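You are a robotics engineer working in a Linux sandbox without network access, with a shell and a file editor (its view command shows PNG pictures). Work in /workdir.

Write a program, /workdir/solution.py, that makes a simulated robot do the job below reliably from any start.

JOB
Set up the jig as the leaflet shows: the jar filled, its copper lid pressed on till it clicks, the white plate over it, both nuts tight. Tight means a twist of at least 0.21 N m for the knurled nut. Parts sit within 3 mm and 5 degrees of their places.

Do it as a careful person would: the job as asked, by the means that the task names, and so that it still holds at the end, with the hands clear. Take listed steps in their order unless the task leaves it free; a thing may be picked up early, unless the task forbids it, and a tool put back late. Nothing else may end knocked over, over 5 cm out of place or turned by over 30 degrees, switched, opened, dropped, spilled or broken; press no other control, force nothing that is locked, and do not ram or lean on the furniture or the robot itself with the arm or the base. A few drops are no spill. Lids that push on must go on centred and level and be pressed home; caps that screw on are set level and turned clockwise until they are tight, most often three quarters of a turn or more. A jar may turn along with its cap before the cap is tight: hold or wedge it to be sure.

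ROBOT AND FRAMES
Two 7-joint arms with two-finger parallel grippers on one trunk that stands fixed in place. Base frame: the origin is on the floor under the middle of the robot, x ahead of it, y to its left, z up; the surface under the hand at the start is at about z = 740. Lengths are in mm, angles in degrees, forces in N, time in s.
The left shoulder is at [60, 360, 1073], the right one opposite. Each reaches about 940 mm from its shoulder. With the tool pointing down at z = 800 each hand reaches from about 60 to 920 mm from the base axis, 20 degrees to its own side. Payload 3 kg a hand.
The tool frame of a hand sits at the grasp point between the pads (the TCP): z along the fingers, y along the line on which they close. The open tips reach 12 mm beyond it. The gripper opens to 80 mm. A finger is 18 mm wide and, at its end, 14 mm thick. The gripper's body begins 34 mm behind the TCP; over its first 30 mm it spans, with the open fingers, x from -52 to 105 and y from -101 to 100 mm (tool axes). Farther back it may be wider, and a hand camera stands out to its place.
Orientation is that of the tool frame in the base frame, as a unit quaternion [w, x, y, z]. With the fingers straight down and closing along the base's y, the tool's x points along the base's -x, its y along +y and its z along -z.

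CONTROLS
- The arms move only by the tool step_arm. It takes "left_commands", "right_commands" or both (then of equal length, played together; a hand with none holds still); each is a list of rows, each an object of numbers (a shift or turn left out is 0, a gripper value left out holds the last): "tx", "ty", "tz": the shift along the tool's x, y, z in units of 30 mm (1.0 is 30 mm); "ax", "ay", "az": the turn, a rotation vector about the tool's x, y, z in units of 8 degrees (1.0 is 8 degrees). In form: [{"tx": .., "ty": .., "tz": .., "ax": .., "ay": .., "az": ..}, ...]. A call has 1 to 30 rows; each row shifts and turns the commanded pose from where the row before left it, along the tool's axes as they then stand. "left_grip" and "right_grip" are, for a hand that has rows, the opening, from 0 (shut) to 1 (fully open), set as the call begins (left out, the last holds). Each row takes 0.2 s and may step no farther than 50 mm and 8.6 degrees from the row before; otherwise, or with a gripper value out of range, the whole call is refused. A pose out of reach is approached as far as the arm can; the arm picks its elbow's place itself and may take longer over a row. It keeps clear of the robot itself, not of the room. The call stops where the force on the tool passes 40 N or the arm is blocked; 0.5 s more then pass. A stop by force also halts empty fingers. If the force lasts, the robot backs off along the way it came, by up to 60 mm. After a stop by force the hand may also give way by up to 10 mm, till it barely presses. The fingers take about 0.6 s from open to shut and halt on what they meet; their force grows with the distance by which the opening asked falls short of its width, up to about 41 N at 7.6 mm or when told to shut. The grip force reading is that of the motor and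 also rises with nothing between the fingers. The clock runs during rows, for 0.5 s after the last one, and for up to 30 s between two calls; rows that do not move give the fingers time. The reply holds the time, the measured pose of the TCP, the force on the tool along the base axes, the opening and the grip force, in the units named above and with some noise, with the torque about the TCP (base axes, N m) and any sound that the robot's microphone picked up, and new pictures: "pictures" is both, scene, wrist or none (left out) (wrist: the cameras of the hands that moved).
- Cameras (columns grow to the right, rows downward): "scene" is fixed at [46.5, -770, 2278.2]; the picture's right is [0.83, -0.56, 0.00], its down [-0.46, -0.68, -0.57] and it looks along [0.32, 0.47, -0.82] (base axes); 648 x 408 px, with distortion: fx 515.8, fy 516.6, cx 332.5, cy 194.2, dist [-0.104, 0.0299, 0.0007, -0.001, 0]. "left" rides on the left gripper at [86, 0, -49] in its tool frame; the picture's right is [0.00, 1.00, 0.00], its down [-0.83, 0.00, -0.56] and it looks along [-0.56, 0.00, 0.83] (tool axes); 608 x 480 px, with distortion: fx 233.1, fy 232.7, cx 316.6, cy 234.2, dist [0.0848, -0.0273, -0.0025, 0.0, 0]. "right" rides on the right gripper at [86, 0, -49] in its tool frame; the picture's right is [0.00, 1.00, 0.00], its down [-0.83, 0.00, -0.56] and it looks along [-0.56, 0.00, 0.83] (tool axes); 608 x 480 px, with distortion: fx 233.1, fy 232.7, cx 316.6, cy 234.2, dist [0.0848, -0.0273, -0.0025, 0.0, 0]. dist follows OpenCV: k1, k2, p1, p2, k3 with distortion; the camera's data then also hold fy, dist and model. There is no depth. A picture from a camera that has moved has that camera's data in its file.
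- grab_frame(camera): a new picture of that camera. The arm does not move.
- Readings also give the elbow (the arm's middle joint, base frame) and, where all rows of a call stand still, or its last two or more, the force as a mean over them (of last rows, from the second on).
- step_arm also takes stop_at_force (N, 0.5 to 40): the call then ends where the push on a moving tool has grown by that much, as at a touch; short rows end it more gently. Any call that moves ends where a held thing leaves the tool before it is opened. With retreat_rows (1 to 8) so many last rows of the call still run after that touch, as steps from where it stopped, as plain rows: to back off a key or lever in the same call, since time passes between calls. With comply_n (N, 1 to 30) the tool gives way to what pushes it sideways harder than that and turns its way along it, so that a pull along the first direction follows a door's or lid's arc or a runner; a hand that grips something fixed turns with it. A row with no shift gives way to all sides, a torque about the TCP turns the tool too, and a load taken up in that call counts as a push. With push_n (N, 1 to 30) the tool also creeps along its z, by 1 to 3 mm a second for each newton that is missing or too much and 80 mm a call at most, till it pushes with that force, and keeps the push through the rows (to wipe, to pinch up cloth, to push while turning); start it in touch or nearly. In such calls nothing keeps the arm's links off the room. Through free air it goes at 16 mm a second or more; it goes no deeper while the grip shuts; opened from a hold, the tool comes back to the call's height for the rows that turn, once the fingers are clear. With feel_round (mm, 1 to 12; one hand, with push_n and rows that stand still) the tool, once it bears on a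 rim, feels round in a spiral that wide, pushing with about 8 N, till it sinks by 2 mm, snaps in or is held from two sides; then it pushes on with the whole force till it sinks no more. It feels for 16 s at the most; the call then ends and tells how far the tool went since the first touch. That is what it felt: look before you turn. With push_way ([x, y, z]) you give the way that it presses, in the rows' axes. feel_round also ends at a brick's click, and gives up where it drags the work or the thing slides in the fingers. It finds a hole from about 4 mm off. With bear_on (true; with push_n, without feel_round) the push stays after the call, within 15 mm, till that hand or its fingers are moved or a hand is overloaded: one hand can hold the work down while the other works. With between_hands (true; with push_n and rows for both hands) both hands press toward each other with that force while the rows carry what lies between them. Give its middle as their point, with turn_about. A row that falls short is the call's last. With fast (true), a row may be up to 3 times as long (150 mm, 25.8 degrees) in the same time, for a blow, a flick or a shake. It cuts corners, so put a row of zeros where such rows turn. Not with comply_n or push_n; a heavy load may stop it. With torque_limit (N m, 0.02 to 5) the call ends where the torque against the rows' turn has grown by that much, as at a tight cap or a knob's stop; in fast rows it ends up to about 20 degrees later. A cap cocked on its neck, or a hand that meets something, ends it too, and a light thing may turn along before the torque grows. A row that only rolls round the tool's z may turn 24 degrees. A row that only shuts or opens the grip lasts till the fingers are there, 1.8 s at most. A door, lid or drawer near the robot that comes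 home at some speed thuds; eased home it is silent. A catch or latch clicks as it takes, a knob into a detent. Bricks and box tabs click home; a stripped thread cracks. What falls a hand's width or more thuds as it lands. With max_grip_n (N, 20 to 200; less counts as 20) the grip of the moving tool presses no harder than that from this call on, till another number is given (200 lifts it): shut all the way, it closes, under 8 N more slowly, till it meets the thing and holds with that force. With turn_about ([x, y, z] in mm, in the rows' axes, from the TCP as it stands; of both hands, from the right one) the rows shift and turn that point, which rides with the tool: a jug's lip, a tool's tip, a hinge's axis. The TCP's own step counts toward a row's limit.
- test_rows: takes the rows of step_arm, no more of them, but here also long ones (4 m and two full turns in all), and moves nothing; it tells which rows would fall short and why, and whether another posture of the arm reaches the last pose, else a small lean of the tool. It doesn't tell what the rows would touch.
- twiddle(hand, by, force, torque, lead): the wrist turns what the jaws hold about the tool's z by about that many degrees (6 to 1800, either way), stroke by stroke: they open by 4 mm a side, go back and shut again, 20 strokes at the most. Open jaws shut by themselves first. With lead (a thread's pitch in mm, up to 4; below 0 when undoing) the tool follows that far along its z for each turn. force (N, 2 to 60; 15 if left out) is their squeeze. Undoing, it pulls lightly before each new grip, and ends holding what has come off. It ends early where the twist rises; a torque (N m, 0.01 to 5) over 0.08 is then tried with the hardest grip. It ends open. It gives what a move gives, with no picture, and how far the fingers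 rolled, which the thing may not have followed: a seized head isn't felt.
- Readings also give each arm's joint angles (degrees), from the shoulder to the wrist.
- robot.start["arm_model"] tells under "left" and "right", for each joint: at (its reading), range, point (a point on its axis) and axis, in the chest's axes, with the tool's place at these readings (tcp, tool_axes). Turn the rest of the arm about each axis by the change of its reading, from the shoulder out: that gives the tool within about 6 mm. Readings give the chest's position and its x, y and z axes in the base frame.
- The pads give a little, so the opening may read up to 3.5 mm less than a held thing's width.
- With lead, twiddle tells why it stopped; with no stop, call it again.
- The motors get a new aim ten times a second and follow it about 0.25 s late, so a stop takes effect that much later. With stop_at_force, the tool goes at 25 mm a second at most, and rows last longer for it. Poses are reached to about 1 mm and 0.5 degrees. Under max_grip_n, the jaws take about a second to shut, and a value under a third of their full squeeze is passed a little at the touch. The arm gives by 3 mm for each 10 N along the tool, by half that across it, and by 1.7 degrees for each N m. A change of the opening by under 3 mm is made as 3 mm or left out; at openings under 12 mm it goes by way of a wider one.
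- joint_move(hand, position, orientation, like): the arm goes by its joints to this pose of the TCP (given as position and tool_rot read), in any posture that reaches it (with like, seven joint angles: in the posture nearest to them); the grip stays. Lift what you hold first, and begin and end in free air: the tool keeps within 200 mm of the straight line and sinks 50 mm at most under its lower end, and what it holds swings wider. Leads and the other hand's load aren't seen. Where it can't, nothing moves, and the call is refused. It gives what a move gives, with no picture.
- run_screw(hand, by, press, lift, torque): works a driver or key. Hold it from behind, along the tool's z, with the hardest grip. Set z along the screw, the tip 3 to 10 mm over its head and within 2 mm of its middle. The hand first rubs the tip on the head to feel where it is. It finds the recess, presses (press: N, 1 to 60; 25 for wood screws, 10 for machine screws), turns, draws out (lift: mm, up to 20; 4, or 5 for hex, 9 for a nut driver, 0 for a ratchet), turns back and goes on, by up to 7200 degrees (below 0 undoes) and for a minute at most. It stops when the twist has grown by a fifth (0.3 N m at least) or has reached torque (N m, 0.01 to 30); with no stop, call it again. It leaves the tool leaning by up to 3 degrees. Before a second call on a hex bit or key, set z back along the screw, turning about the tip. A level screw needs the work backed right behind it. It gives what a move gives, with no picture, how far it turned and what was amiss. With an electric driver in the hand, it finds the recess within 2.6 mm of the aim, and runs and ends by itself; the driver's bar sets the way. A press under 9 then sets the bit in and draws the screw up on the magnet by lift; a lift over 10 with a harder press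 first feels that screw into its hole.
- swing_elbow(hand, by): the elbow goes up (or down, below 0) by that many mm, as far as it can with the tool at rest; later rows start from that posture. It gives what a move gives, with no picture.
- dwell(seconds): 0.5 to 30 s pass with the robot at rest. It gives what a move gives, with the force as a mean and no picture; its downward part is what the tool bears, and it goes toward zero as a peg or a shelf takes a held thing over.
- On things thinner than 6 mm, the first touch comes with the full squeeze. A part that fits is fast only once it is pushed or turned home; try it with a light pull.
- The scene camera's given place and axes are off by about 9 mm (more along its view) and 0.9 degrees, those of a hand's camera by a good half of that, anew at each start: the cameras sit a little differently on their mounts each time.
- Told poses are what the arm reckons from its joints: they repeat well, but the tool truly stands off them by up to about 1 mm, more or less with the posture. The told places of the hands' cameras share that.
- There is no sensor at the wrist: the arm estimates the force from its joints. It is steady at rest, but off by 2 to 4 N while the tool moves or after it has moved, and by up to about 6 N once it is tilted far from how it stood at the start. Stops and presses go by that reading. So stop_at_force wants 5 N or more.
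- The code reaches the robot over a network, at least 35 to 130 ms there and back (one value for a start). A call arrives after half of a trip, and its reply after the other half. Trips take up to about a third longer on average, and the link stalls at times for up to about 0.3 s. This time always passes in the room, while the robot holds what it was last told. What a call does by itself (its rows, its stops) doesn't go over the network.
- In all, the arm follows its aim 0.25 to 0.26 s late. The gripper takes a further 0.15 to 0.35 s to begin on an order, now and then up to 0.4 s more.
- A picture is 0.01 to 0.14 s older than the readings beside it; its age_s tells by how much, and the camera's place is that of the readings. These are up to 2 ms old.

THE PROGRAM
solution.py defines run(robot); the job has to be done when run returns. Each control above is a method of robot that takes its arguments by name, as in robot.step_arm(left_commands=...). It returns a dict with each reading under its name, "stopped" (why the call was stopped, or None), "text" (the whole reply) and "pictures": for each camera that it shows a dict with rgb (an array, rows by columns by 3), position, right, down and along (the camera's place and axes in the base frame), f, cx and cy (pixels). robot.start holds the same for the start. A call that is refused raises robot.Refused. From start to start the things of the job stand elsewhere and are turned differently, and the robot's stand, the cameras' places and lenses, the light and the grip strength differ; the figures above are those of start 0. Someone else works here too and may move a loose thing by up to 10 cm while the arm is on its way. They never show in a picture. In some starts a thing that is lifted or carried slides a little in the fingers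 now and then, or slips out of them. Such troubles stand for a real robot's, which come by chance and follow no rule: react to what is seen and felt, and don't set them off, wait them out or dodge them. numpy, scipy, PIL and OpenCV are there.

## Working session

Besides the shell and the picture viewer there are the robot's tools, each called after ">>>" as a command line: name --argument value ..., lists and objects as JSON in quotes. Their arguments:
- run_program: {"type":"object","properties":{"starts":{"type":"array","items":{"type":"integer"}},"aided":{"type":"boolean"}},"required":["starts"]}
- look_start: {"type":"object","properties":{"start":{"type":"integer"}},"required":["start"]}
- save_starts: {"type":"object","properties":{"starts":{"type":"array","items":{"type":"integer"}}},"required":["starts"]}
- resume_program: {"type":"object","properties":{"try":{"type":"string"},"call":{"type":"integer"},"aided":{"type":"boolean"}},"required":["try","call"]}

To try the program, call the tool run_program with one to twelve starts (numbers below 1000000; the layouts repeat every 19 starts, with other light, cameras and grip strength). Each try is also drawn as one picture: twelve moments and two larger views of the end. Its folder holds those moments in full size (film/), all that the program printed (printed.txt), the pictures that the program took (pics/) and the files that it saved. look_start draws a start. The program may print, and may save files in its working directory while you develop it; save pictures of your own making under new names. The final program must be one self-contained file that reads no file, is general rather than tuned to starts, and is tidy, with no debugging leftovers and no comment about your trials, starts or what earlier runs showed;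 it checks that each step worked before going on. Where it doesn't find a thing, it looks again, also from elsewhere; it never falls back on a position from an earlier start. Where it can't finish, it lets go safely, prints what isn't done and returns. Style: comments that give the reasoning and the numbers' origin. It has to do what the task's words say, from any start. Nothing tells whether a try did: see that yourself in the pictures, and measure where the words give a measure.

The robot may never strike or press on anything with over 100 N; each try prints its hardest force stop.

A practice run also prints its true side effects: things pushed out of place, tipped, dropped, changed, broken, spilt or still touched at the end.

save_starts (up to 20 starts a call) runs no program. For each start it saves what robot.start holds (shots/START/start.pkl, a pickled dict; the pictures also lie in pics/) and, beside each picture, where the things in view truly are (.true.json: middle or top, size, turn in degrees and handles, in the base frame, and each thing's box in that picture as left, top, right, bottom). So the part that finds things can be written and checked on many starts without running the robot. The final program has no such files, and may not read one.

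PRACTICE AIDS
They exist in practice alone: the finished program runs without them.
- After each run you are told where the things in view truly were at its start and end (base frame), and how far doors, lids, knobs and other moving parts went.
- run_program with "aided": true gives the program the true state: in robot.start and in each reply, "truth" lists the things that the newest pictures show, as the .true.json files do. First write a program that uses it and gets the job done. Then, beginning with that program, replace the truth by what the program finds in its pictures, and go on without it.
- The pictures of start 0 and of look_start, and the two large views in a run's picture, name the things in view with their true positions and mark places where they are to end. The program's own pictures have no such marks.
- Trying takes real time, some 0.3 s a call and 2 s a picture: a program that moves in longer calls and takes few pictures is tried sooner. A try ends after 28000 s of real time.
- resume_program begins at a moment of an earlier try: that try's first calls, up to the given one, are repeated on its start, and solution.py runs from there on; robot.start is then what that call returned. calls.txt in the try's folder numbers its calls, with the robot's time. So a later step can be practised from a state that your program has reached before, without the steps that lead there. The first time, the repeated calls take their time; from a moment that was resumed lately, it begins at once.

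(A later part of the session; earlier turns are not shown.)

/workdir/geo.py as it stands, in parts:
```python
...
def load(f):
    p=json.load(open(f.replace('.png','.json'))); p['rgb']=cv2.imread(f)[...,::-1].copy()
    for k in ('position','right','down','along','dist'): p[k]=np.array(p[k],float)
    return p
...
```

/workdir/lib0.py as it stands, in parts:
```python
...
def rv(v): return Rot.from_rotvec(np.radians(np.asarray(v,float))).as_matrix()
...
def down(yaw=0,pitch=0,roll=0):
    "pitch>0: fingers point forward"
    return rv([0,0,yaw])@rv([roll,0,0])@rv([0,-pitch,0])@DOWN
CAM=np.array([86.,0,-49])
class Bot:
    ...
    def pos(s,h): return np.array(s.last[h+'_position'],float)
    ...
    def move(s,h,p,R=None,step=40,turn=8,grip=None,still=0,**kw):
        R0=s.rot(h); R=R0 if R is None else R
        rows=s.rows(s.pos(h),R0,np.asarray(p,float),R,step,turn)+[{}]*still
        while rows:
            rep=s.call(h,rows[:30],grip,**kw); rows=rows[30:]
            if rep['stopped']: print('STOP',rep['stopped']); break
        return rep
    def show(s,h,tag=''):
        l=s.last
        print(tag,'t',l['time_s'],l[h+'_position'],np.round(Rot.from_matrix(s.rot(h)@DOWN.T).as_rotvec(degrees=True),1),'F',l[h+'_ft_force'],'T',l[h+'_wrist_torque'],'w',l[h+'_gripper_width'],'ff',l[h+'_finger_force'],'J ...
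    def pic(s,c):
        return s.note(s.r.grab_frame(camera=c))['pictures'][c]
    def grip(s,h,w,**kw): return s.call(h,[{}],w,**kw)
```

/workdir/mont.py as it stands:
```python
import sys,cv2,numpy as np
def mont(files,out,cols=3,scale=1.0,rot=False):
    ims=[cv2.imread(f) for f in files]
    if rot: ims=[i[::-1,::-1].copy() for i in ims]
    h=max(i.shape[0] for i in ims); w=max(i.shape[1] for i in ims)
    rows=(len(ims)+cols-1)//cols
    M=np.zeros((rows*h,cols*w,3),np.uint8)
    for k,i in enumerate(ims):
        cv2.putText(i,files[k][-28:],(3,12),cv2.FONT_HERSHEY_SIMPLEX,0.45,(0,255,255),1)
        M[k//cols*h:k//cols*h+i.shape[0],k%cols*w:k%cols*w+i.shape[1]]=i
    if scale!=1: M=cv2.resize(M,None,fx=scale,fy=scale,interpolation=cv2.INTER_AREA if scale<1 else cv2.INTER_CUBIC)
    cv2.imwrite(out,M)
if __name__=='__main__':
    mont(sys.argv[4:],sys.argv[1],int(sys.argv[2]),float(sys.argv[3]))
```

View /workdir/v/a.png

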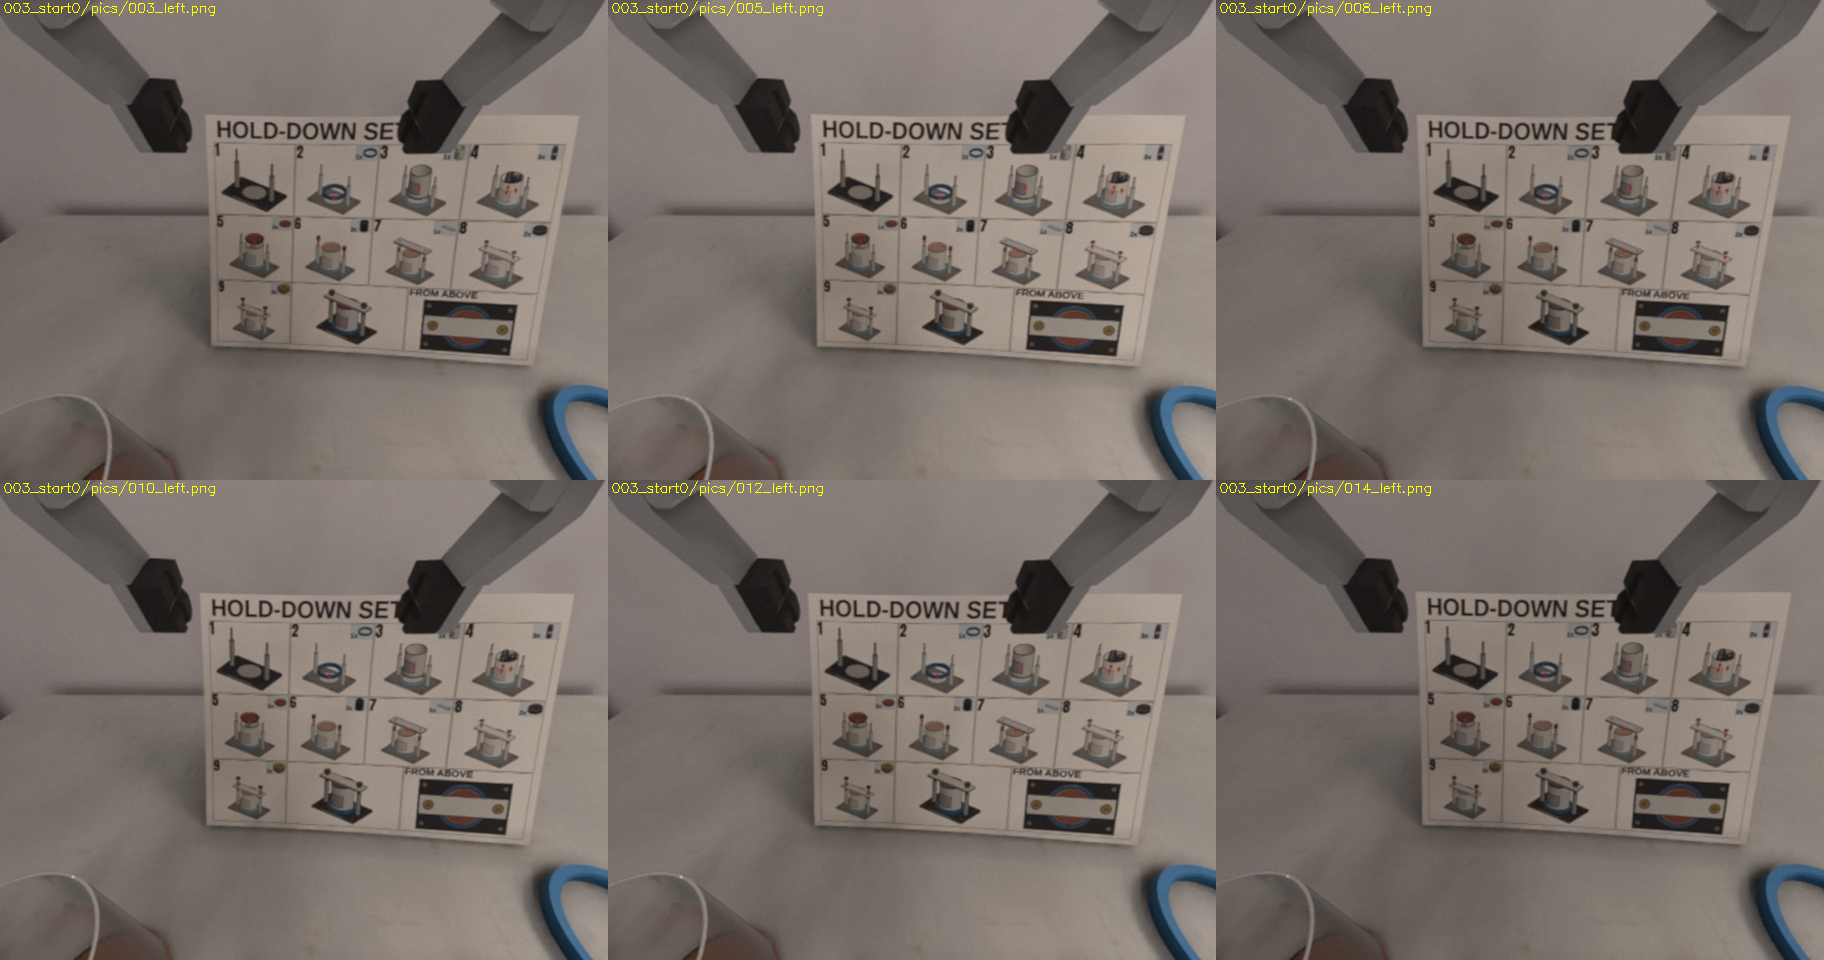

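View /workdir/v/b.png

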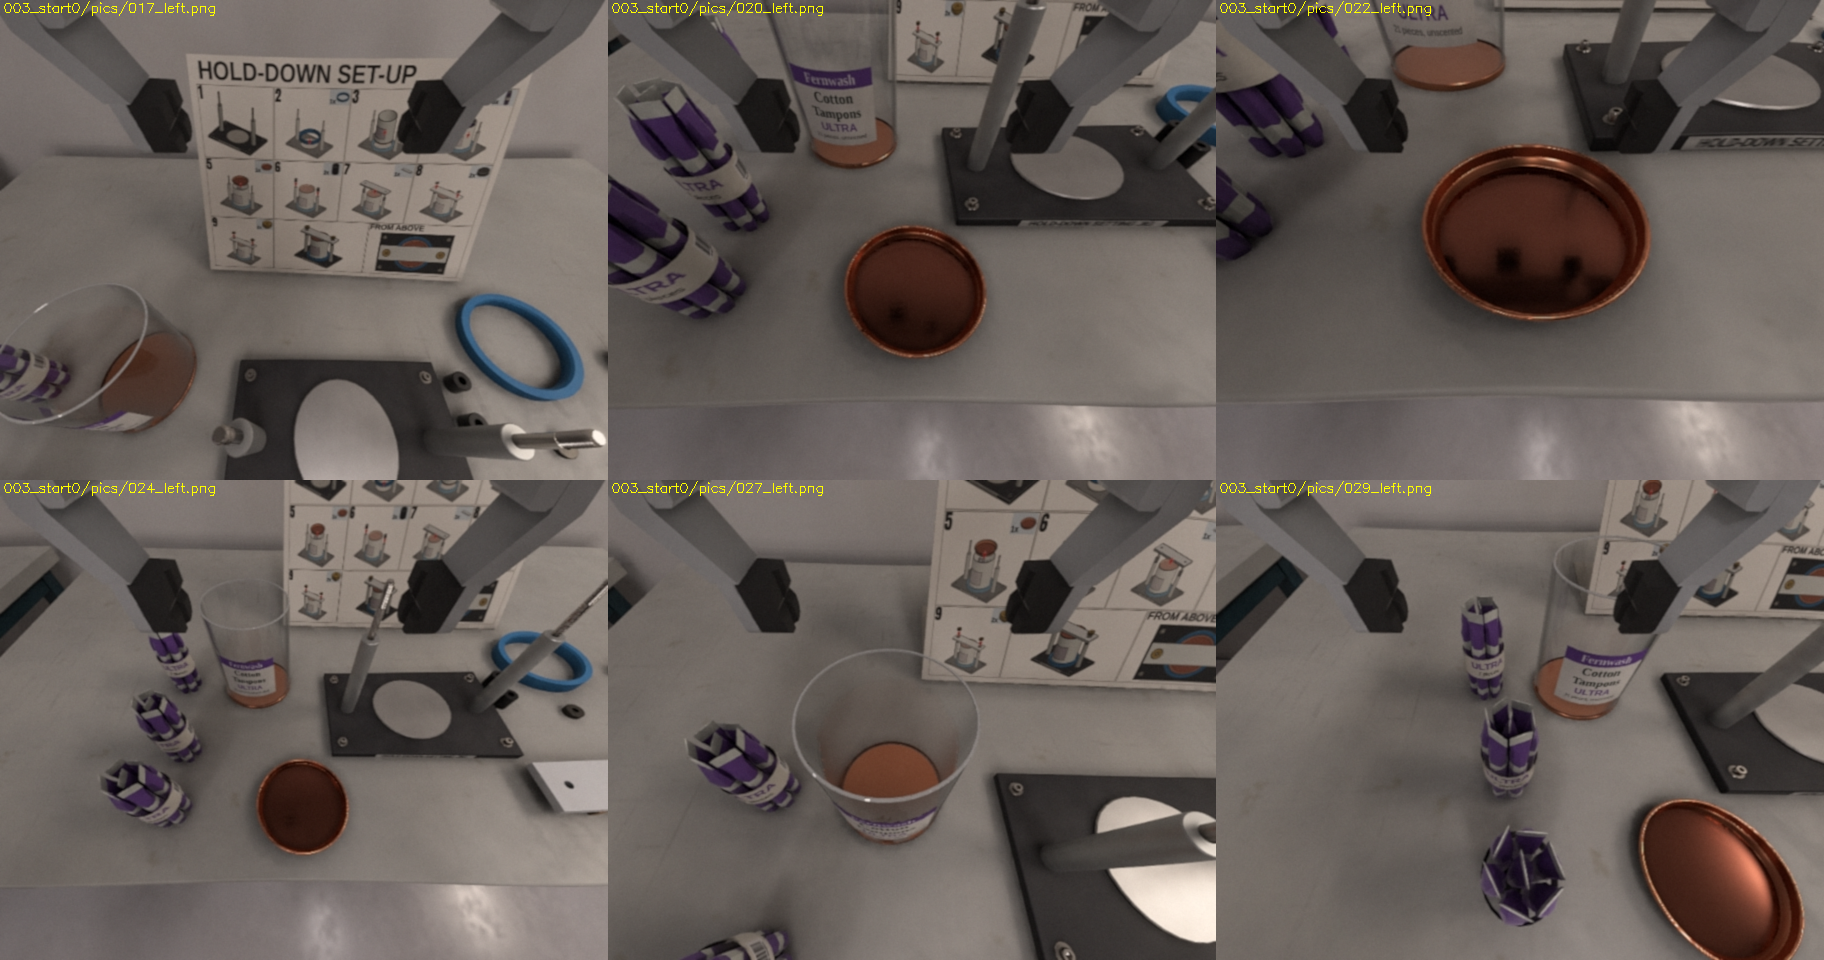

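View /workdir/v/c.png

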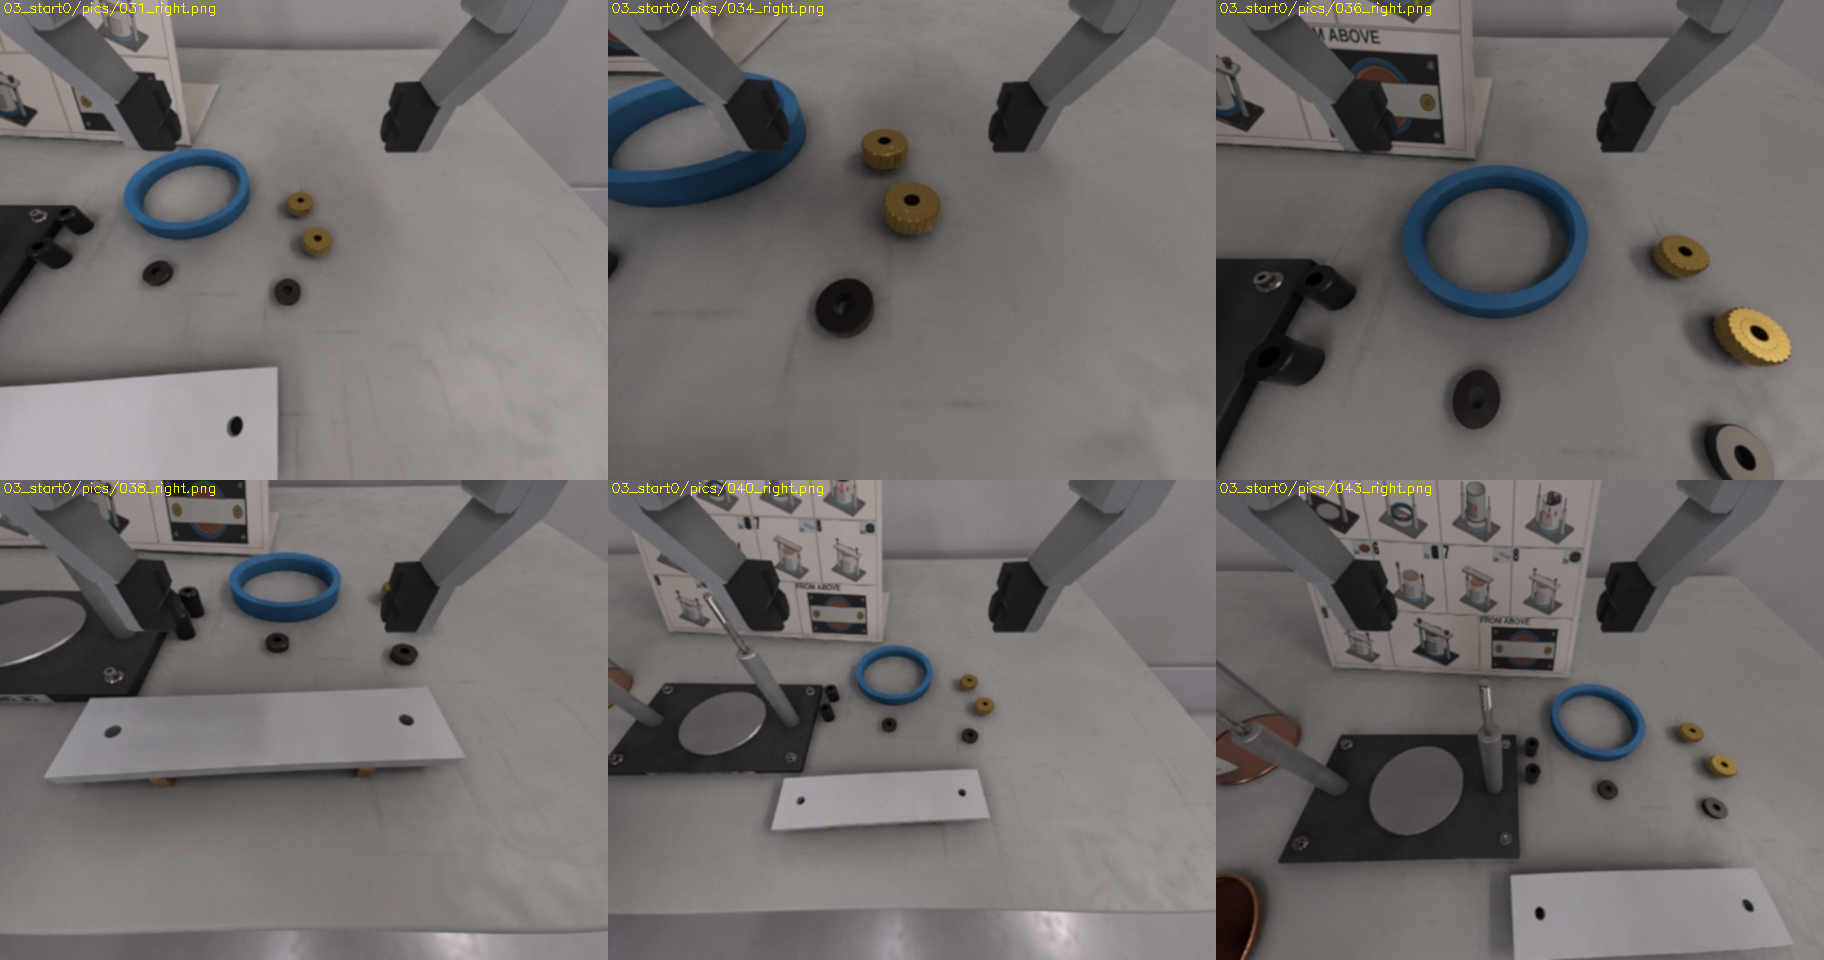

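```bash
cd /workdir; cat > kin.py <<'E'
from lib0 import *
from scipy.optimize import least_squares
class Kin:
    def __init__(s,start,h):
        m=start['arm_model'][h]; s.at=np.array(m['at']); s.rng=np.array(m['range'])
        C=np.array(start['chest axes']).T; c=np.array(start['chest position'])
        s.pt=np.array(m['point'])@C.T+c; s.ax=np.array(m['axis'])@C.T; s.ax/=np.linalg.norm(s.ax,axis=1,keepdims=True)
        s.tcp=C@np.array(m['tcp'])+c; s.R=C@np.array(m['tool_axes']).T
    def fk(s,q,all=False):
        R=np.eye(3);t=np.zeros(3);pts=[]
        for i in range(7):
            pts.append(R@s.pt[i]+t)
            Ri=rv(s.ax[i]*(q[i]-s.at[i])); t=t+R@(s.pt[i]-Ri@s.pt[i]); R=R@Ri
        if all: return np.array(pts)
        return R@s.tcp+t,R@s.R
    def ik(s,p,R,q0=None):
        q0=s.at if q0 is None else q0
        def f(q):
            a,B=s.fk(q); return np.r_[a-p,3*Rot.from_matrix(B@R.T).as_rotvec(degrees=True),0.002*(q-q0),0.01*q[2]]
        r=least_squares(f,q0,bounds=(s.rng[:,0]-1e-3,s.rng[:,1]+1e-3))
        return r.x,np.linalg.norm(r.fun[:6])
E
python3 - <<'E'
from kin import *
d=pickle.load(open('shots/0/start.pkl','rb'))
L=Kin(d,'left');Rr=Kin(d,'right')
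print(L.fk(np.array([16.4, 64.2, 1.2, 26.4, -6.7, 71.9, 17.8])))
print(L.fk(np.array([16.4, 64.2, 1.2, 26.4, -6.7, 71.9, 17.8]),True))
for name,k,pts in (('L',L,[(750,45,760),(750,45,900),(750,45,1000),(750,45,1050),(750,-55,900),(750,-55,1000),(750,145,1000),(922,371,840),(922,371,950),(900,450,950),(846,270,1050),(795,45,1040)]),('R',Rr,[(750,45,760),(750,45,900),(750,45,1000),(750,145,900),(750,145,960),(750,145,1000),(750,-55,1000),(933,-261,745),(933,-261,850),(912,-180,750),(912,-180,850),(750,-15,1000)])):
    for p in pts:
        out=[]
        for yaw in (0,90):
            q,e=k.ik(np.array(p,float),down(yaw)); out.append((round(e,1),round(q[3],1),round(q[6])))
        print(name,p,[tuple(map(float,o)) for o in out])
for pitch in (30,45,60):
  for c in ([850,190,940],[870,190,940],[850,85,940],[830,85,940]):
    R=down(-15,pitch);p=np.array(c)-R@CAM;q,e=L.ik(p,R);print(pitch,c,p.round(),round(e,1),q.round())
E
```

```text
(array([ 879.87896006,  130.52146563, 1044.8041449 ]), array([[-9.49138508e-01,  7.35826710e-04,  3.14858027e-01],
       [ 1.22880431e-03,  9.99998320e-01,  1.36719932e-03],
       [-3.14856479e-01,  1.68454777e-03, -9.49137805e-01]]))
[[  59.7         360.         1073.2       ]
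 [  59.7         360.         1073.2       ]
 [ 332.66262688  279.61957143 1210.70538545]
 [ 366.58379937  267.89384651 1136.52970593]
 [ 735.21297235  157.18121744 1214.93338307]
 [ 735.21297235  157.18121744 1214.93338307]
 [ 848.47858561  130.39462608 1139.74628726]]
L (750, 45, 760) [(0.0, 65.4, 25.0), (0.0, 65.5, 114.0)]
L (750, 45, 900) [(0.0, 68.9, 25.0), (0.0, 69.0, 114.0)]
L (750, 45, 1000) [(0.0, 63.0, 25.0), (0.0, 63.0, 114.0)]
L (750, 45, 1050) [(0.0, 56.5, 25.0), (0.0, 56.5, 114.0)]
L (750, -55, 900) [(0.0, 33.2, 31.0), (0.0, 33.4, 119.0)]
L (750, -55, 1000) [(6.4, 26.7, 31.0), (6.4, 26.7, 119.0)]
L (750, 145, 1000) [(0.0, 78.1, 17.0), (0.0, 78.1, 107.0)]
L (922, 371, 840) [(36.7, 26.7, -1.0), (36.7, 26.7, 89.0)]
L (922, 371, 950) [(37.9, 26.7, -1.0), (37.9, 26.7, 89.0)]
L (900, 450, 950) [(26.8, 26.7, -6.0), (26.7, 26.7, 84.0)]
L (846, 270, 1050) [(4.7, 26.7, 7.0), (4.6, 26.7, 97.0)]
L (795, 45, 1040) [(8.3, 26.7, 23.0), (8.2, 26.7, 113.0)]
R (750, 45, 760) [(0.6, 26.8, 30.0), (0.6, 26.8, -60.0)]
R (750, 45, 900) [(0.0, 41.8, 30.0), (0.0, 41.9, -59.0)]
R (750, 45, 1000) [(3.4, 26.8, 30.0), (3.4, 26.8, -60.0)]
R (750, 145, 900) [(31.4, 26.8, 36.0), (31.4, 26.8, -54.0)]
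R (750, 145, 960) [(34.0, 26.8, 36.0), (34.0, 26.8, -54.0)]
R (750, 145, 1000) [(37.4, 26.8, 36.0), (37.4, 26.8, -54.0)]
R (750, -55, 1000) [(0.0, 65.0, 24.0), (0.0, 65.0, -66.0)]
R (933, -261, 745) [(56.9, 26.8, 6.0), (56.9, 26.8, -84.0)]
R (933, -261, 850) [(47.8, 26.8, 6.0), (47.7, 26.8, -84.0)]
R (912, -180, 750) [(50.6, 26.8, 12.0), (50.5, 26.8, -78.0)]
R (912, -180, 850) [(42.4, 26.8, 12.0), (42.4, 26.8, -78.0)]
R (750, -15, 1000) [(0.0, 55.7, 27.0), (0.0, 55.7, -63.0)]
30 [850, 190, 940] [946. 164. 941.] 6.5 [12. 76.  2. 27. -0. 46. -3.]
30 [870, 190, 940] [966. 164. 941.] 22.3 [11. 76.  2. 27. -0. 43. -3.]
30 [850, 85, 940] [946.  59. 941.] 29.6 [20. 77. -2. 27. -0. 41.  5.]
30 [830, 85, 940] [926.  59. 941.] 14.1 [20. 76. -2. 27. -0. 45.  5.]
45 [850, 190, 940] [942. 165. 966.] 0.0 [12. 61.  1. 56.  4. 18. -6.]
45 [870, 190, 940] [962. 165. 966.] 0.0 [12. 70.  1. 39.  3. 26. -6.]
45 [850, 85, 940] [942.  60. 966.] 4.2 [20. 77. -4. 27. -0. 31.  6.]
45 [830, 85, 940] [922.  60. 966.] 0.0 [19. 65.  0. 50. -8. 21. 11.]
60 [850, 190, 940] [933. 168. 990.] 0.0 [ 7. 58.  7. 68. -9. -5.  2.]
60 [870, 190, 940] [953. 168. 990.] 0.0 [ 10.  63.   6.  58.   5.  -1. -11.]
60 [850, 85, 940] [933.  63. 990.] 0.0 [ 18.  66.  -2.  52. -21.   3.  24.]
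60 [830, 85, 940] [913.  63. 990.] 0.0 [ 19.  60.  -5.  61. -31.  -2.  35.]
```

```bash
cd /workdir; cat > exp.py <<'E'
def run(robot):
    b=Bot(robot)
    b.move('right',[520,-380,1150],down())
    b.move('left',[800,200,1100],down(-10,45))
    R=down(-12,48)
    for c in ([870,190,1000],[875,190,950],[860,120,950],[845,60,960],[850,120,1000],[850,120,900]):
        rep=b.move('left',np.array(c)-R@CAM,R); b.show('left'); b.pic('left')
    b.move('left',[930,120,1080],R)
    b.move('left',[700,350,1100],down())
    b.move('right',[800,-200,1100],down(10,45))
    R=down(15,48)
    for c in ([860,-110,1000],[860,-110,950],[840,-30,960],[850,-110,880]):
        rep=b.move('right',np.array(c)-R@CAM,R); b.show('right'); b.pic('right')
E
cat lib0.py exp.py > solution.py
```

```text
(no output)
```

>>> run_program --starts '[0]' --aided true

```text
start 0: the program ran to its end; ended at 25 s after 25 calls; force stops 0; side effects: none; picture: runs/004_start0/film.png
truly, at the start (base frame, mm): nest ring middle [847.0, -197.0, 749.0], turned -87.0 degrees; sample jar middle [804.0, 288.0, 811.0], turned -93.0 degrees; white hold-down plate middle [623.0, -185.0, 759.0], turned -87.0 degrees; sample bundle middle [593.0, 373.0, 795.0], turned -76.0 degrees; sample bundle middle [672.0, 378.0, 795.0], turned -93.0 degrees; sample bundle middle [798.0, 405.0, 795.0], turned -75.0 degrees; black spacer middle [795.0, -95.0, 752.0], turned -103.0 degrees; thick washer middle [739.0, -190.0, 744.0], turned -121.0 degrees; black spacer middle [755.0, -94.0, 752.0], turned -112.0 degrees; thick washer middle [719.0, -311.0, 744.0], turned -70.0 degrees; copper sample lid middle [598.0, 219.0, 747.0], turned -93.0 degrees; knurled nut middle [771.0, -340.0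, 748.0], turned -84.0 degrees; knurled nut middle [823.0, -324.0, 748.0], turned -81.0 degrees; plate rest middle [623.0, -185.0, 747.0], turned -87.0 degrees
truly, at the end (base frame, mm): nest ring middle [847.0, -197.0, 749.0], turned -87.0 degrees; sample jar middle [804.0, 288.0, 811.0], turned -93.0 degrees; white hold-down plate middle [623.0, -185.0, 759.0], turned -87.0 degrees; sample bundle middle [593.0, 373.0, 795.0], turned -76.0 degrees; sample bundle middle [672.0, 378.0, 795.0], turned -93.0 degrees; sample bundle middle [798.0, 405.0, 795.0], turned -75.0 degrees; black spacer middle [795.0, -95.0, 752.0], turned -103.0 degrees; thick washer middle [739.0, -190.0, 744.0], turned -121.0 degrees; black spacer middle [755.0, -94.0, 752.0], turned -112.0 degrees; thick washer middle [719.0, -311.0, 744.0], turned -70.0 degrees; copper sample lid middle [598.0, 219.0, 747.0], turned -93.0 degrees; knurled nut middle [771.0, -340.0, 748.0], turned -84.0 degrees; knurled nut middle [823.0, -324.0, 748.0], turned -81.0 degrees; leaflet middle [1048.0, 33.0, 873.0], turned -93.0 degrees
 t 5.2 [961.6, 170.1, 1031.2] [ -5.3 -47.7 -11.2] F [-3.4, 2.0, -1.4] T [-0.18, -0.38, 0.01] w 80.0 ff 0.1 J [9.2, 62.4, 5.3, 46.0, -6.8, 23.7, 2.8] None
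 t 6.4 [967.8, 170.8, 982.0] [ -4.8 -48.4 -11.4] F [-1.9, 1.6, 0.5] T [-0.07, -0.07, -0.08] w 80.0 ff 0.1 J [9.6, 69.5, 4.7, 40.4, -7.0, 21.7, 2.6] None
 t 7.6 [952.4, 101.4, 980.4] [ -5.  -47.6 -11. ] F [-1.7, 3.9, -1.7] T [-0.22, -0.24, -0.27] w 80.0 ff 0.1 J [16.1, 71.9, 0.4, 35.7, -8.2, 25.0, 10.2] None
 t 8.8 [934.0, 39.8, 991.3] [ -5.1 -47.6 -11.1] F [-2.4, 1.7, -0.2] T [-0.04, -0.05, 0.07] w 80.0 ff 0.0 J [21.5, 76.3, -3.6, 25.9, -7.9, 30.8, 15.4] None
 t 10.1 [944.5, 101.0, 1030.5] [ -5.2 -47.9 -11.5] F [-1.8, 1.9, -1.1] T [-0.11, -0.25, -0.09] w 80.0 ff 0.0 J [15.2, 62.7, 2.3, 45.4, -10.8, 24.3, 11.0] None
 t 11.6 [942.3, 100.4, 932.3] [ -5.2 -47.9 -11.5] F [-3.1, 1.8, -0.9] T [-0.24, -0.24, -0.06] w 80.0 ff 0.2 J [15.8, 70.9, 0.6, 44.8, -11.2, 16.6, 12.9] None
 t 21.1 [950.1, -85.9, 1031.5] [  6.2 -47.8  14.4] F [-1.9, -2.1, 2.8] T [0.1, 0.18, 0.06] w 80.0 ff 0.1 J [16.3, 72.0, 3.2, 28.4, -7.1, 31.7, 4.9] None
 t 22.2 [949.8, -85.7, 982.8] [  6.3 -47.8  13.7] F [-0.6, -1.8, 1.1] T [-0.03, 0.19, -0.02] w 80.0 ff 0.1 J [17.9, 74.3, -2.1, 31.2, -1.0, 26.5, 4.4] None
 t 23.2 [947.6, -77.3, 982.4] [  6.2 -47.6  13.8] F [0.2, -0.5, -0.2] T [-0.05, 0.17, -0.01] w 80.0 ff 0.1 J [18.6, 75.4, -2.6, 29.1, -1.5, 27.6, 5.4] None
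 t 25.3 [941.4, -83.6, 911.8] [  6.5 -48.   14.3] F [-1.8, -0.8, 0.8] T [0.2, 0.08, 0.14] w 80.0 ff 0.1 J [18.2, 76.8, -1.9, 37.2, -1.8, 17.8, 4.8] None
```

View /workdir/runs/002_start5/pics/000_scene.png

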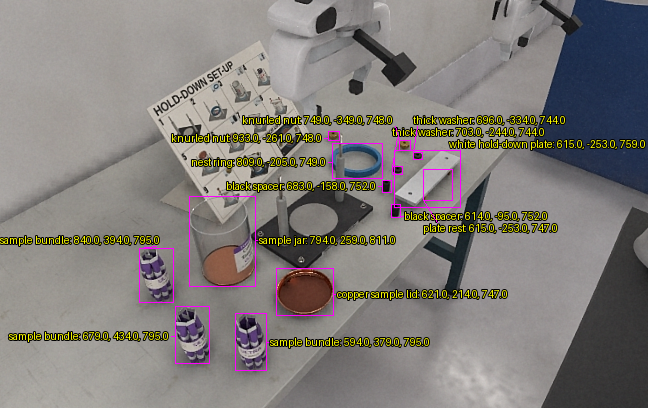

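```bash
cd /workdir; ls runs/004_start0/pics/*.png; python3 - <<'E'
import glob,cv2,numpy as np
f=sorted(glob.glob('runs/004_start0/pics/*_left.png'))[1:]+sorted(glob.glob('runs/004_start0/pics/*_right.png'))[1:]
from mont import mont
mont([f[0],f[1],f[2],f[5]],'v/a.png',2,1.6,True)
mont([f[3],f[6],f[7],f[9]],'v/b.png',2,1.6,True)
E
```

```text
runs/004_start0/pics/000_left.png
runs/004_start0/pics/000_right.png
runs/004_start0/pics/000_scene.png
runs/004_start0/pics/005_left.png
runs/004_start0/pics/007_left.png
runs/004_start0/pics/009_left.png
runs/004_start0/pics/011_left.png
runs/004_start0/pics/013_left.png
runs/004_start0/pics/016_left.png
runs/004_start0/pics/023_right.png
runs/004_start0/pics/025_right.png
runs/004_start0/pics/027_right.png
runs/004_start0/pics/029_right.png
```

View /workdir/v/a.png

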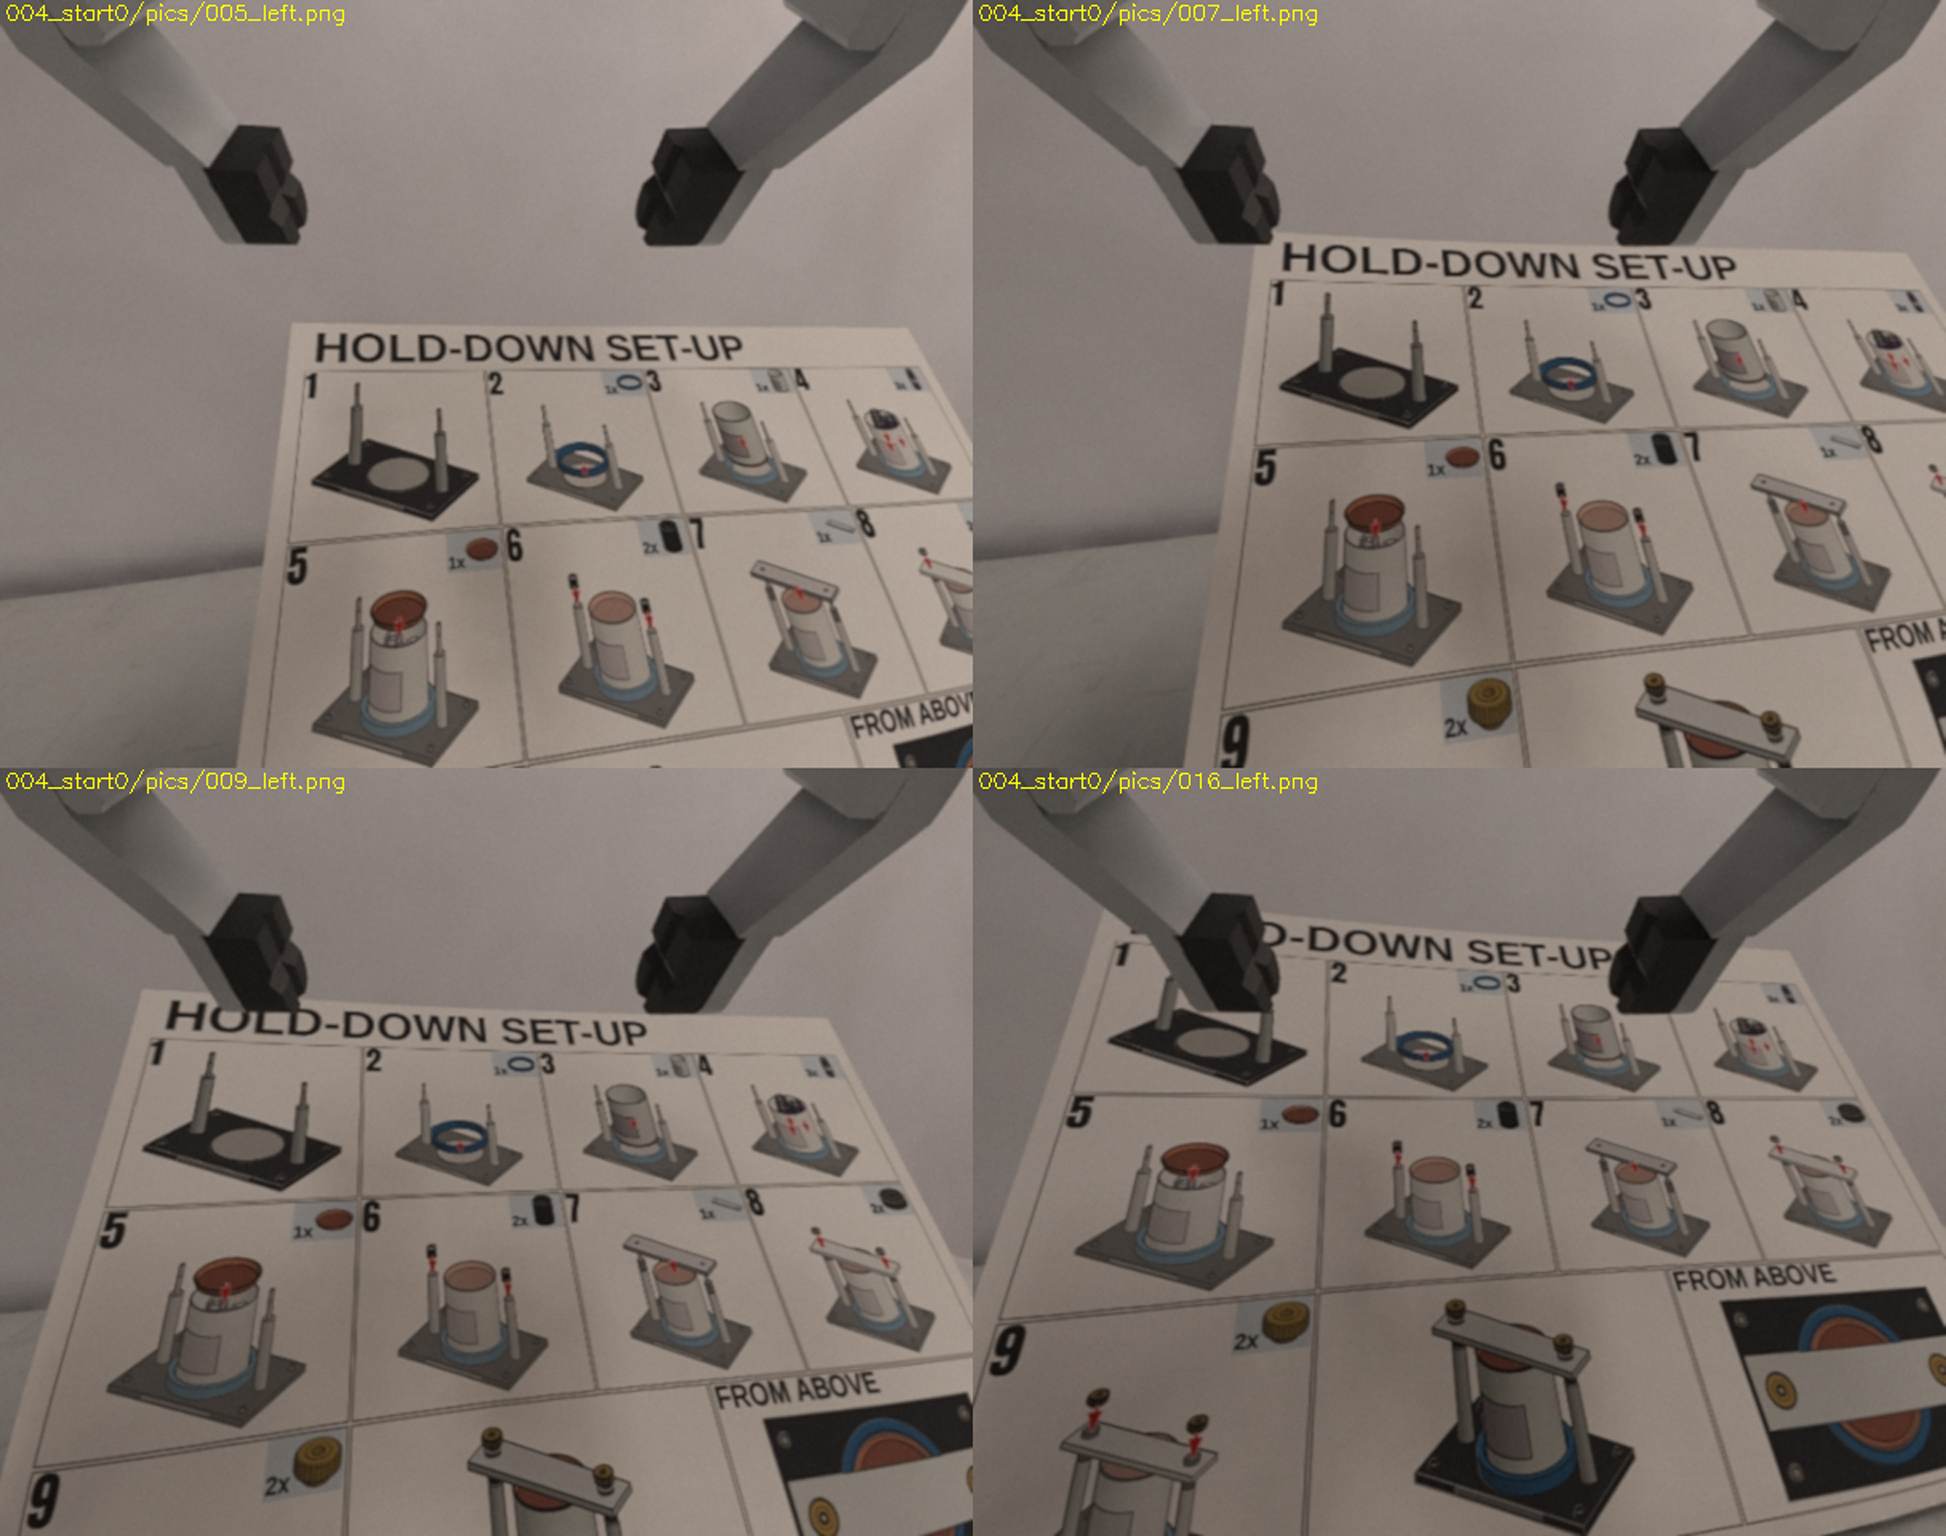

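View /workdir/v/b.png

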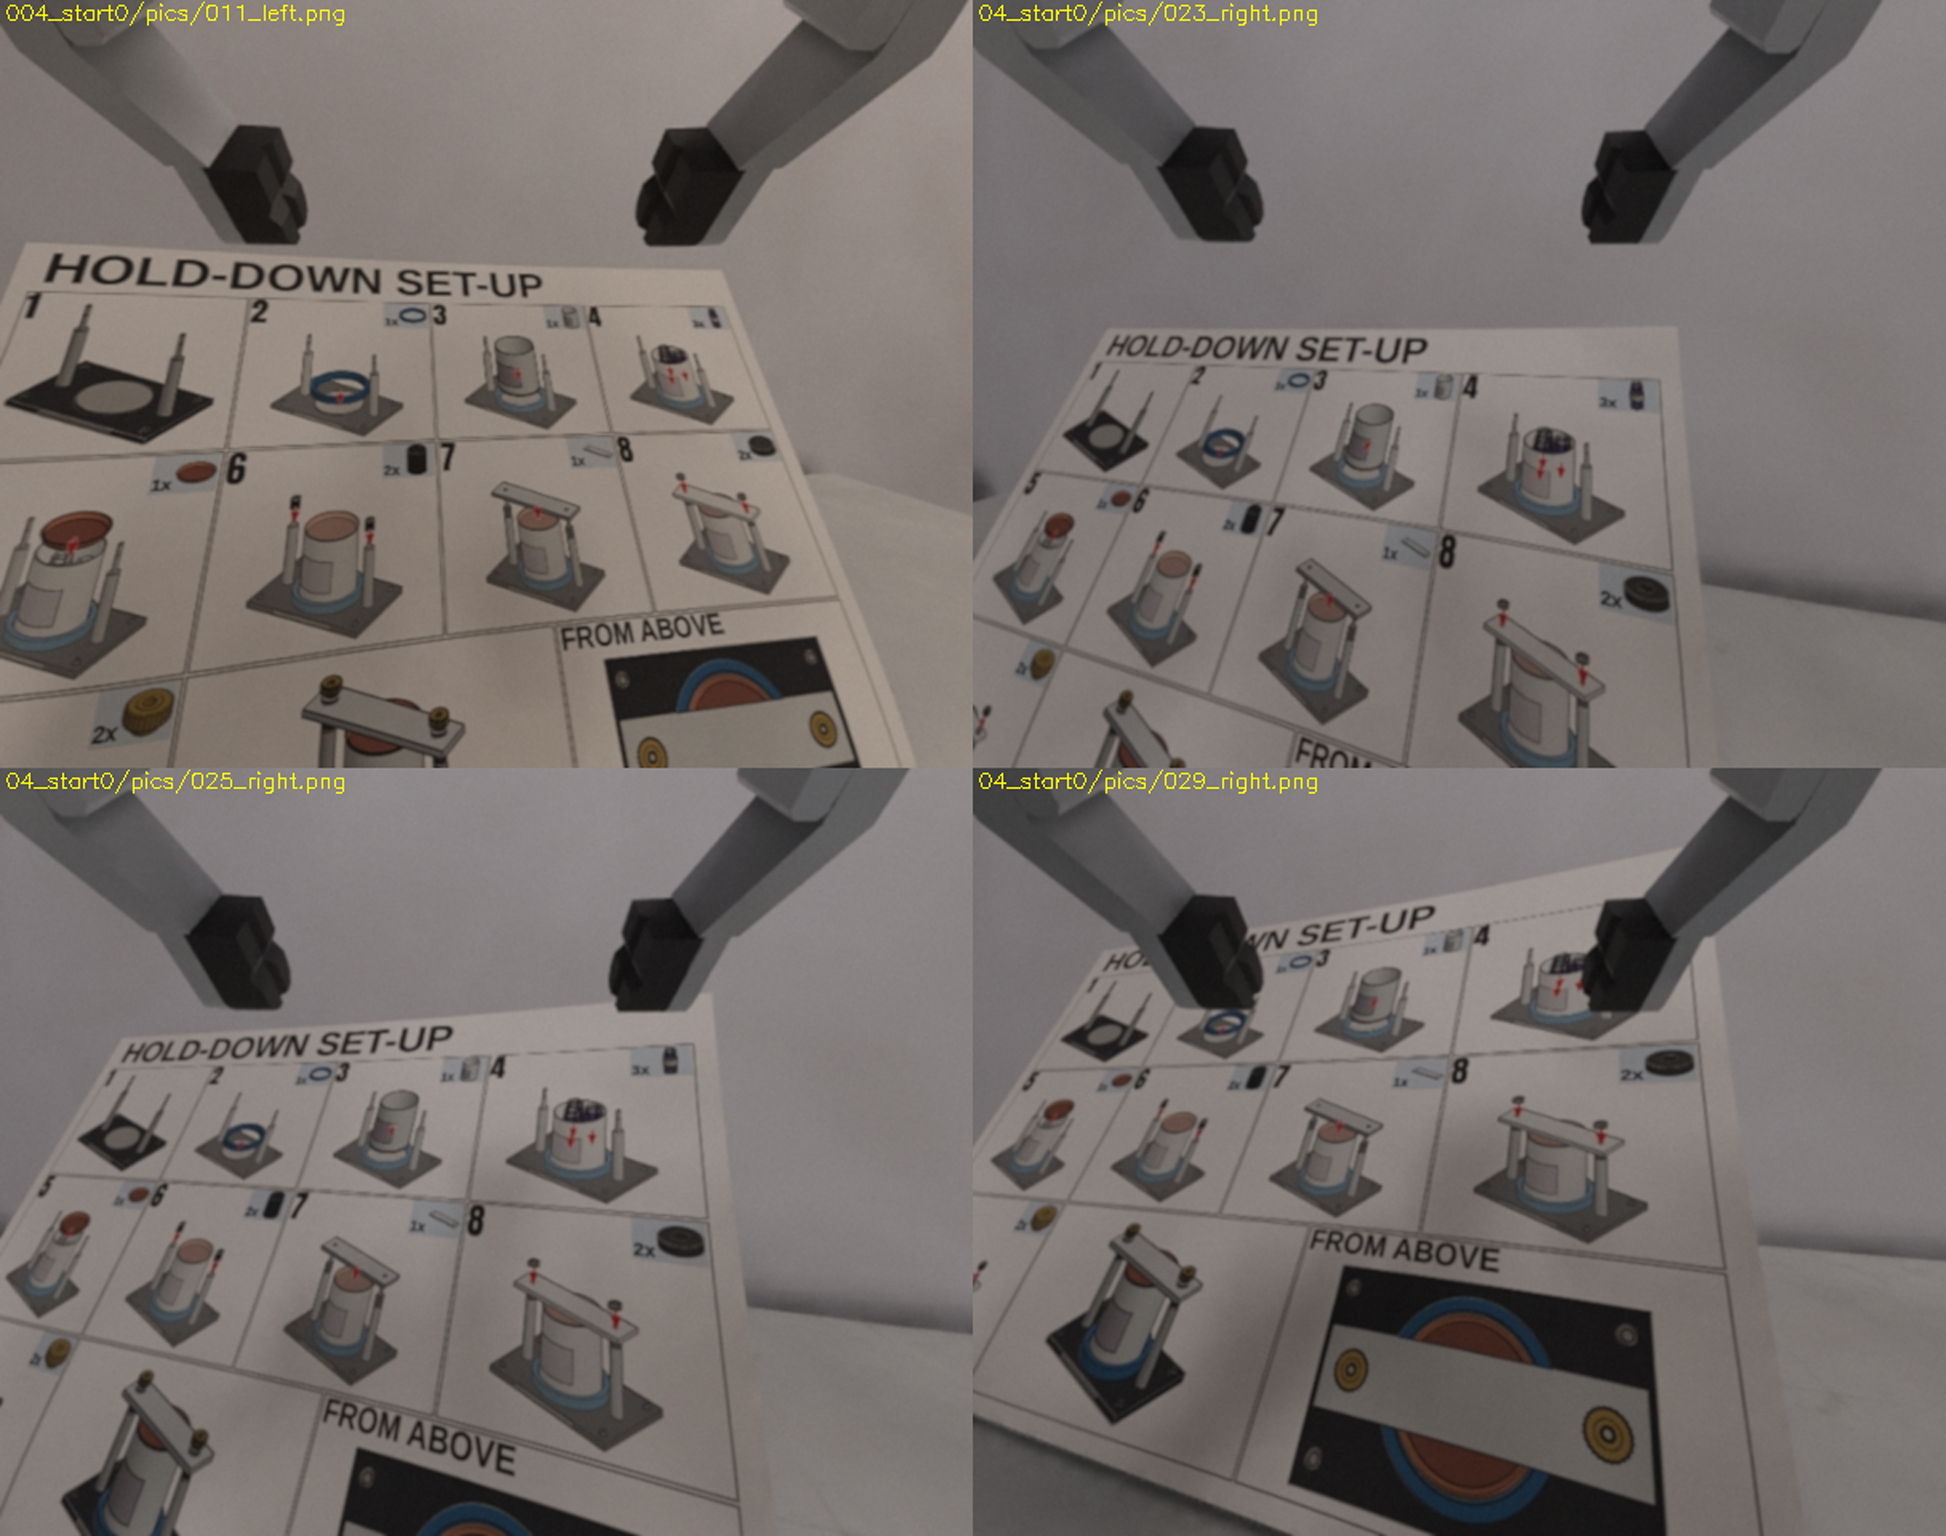

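```bash
cd /workdir; cat > exp.py <<'E'
def lookat(c,yaw,pitch):
    R=down(yaw,pitch); return np.array(c,float)-R@CAM,R
def run(robot):
    b=Bot(robot)
    b.move('right',[520,-380,1150],down())
    for p,yaw,pitch in (([620,60,1020],0,-10),([700,170,1020],-60,-10),([720,150,1010],-110,-15),([660,0,1010],60,-15),([660,60,1010],0,-30),([600,60,900],0,5),([750,145,985],0,0),([750,145,985],-60,0),([750,145,985],-120,0),([750,145,985],-180,0),([750,145,985],70,0)):
        if p[2]<950: b.move('left',[600,60,1020],down(yaw,pitch))
        if b.pos('left')[2]<950: b.move('left',[600,60,1020])
        b.move('left',p,down(yaw,pitch),still=2); b.show('left'); b.pic('left')
    b.move('left',[600,350,1100],down())
    for p,yaw,pitch in (([620,0,1020],0,-10),([700,-100,1020],60,-10),([720,-100,1010],110,-15),([640,40,1010],-50,-15),([640,0,1010],0,-30),([600,0,900],0,5),([750,-55,985],0,0),([750,-55,985],60,0),([750,-55,985],120,0),([750,-55,985],180,0),([750,-55,985],-70,0)):
        if p[2]<950: b.move('right',[600,0,1020],down(yaw,pitch))
        if b.pos('right')[2]<950: b.move('right',[600,0,1020])
        b.move('right',p,down(yaw,pitch),still=2); b.show('right'); b.pic('right')
    b.move('right',[560,-150,1050],down(90,50))
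    b.move('left',[560,100,1030],down(-90))
    b.move('right',[560,-20,1080],down(90,56));b.show('right');b.show('left');b.pic('right');b.pic('left')
    b.grip('left',40);b.pic('right');b.pic('left')
    b.grip('left',0);b.pic('right');b.pic('left');b.show('left')
    b.move('right',[560,-80,1080],down(90,56))
    b.move('left',[560,100,1030],down(0));b.pic('right')
    b.grip('left',80);b.move('left',[560,100,1030],down(-45));b.pic('right')
E
cat lib0.py exp.py > solution.py
```

```text
(no output)
```

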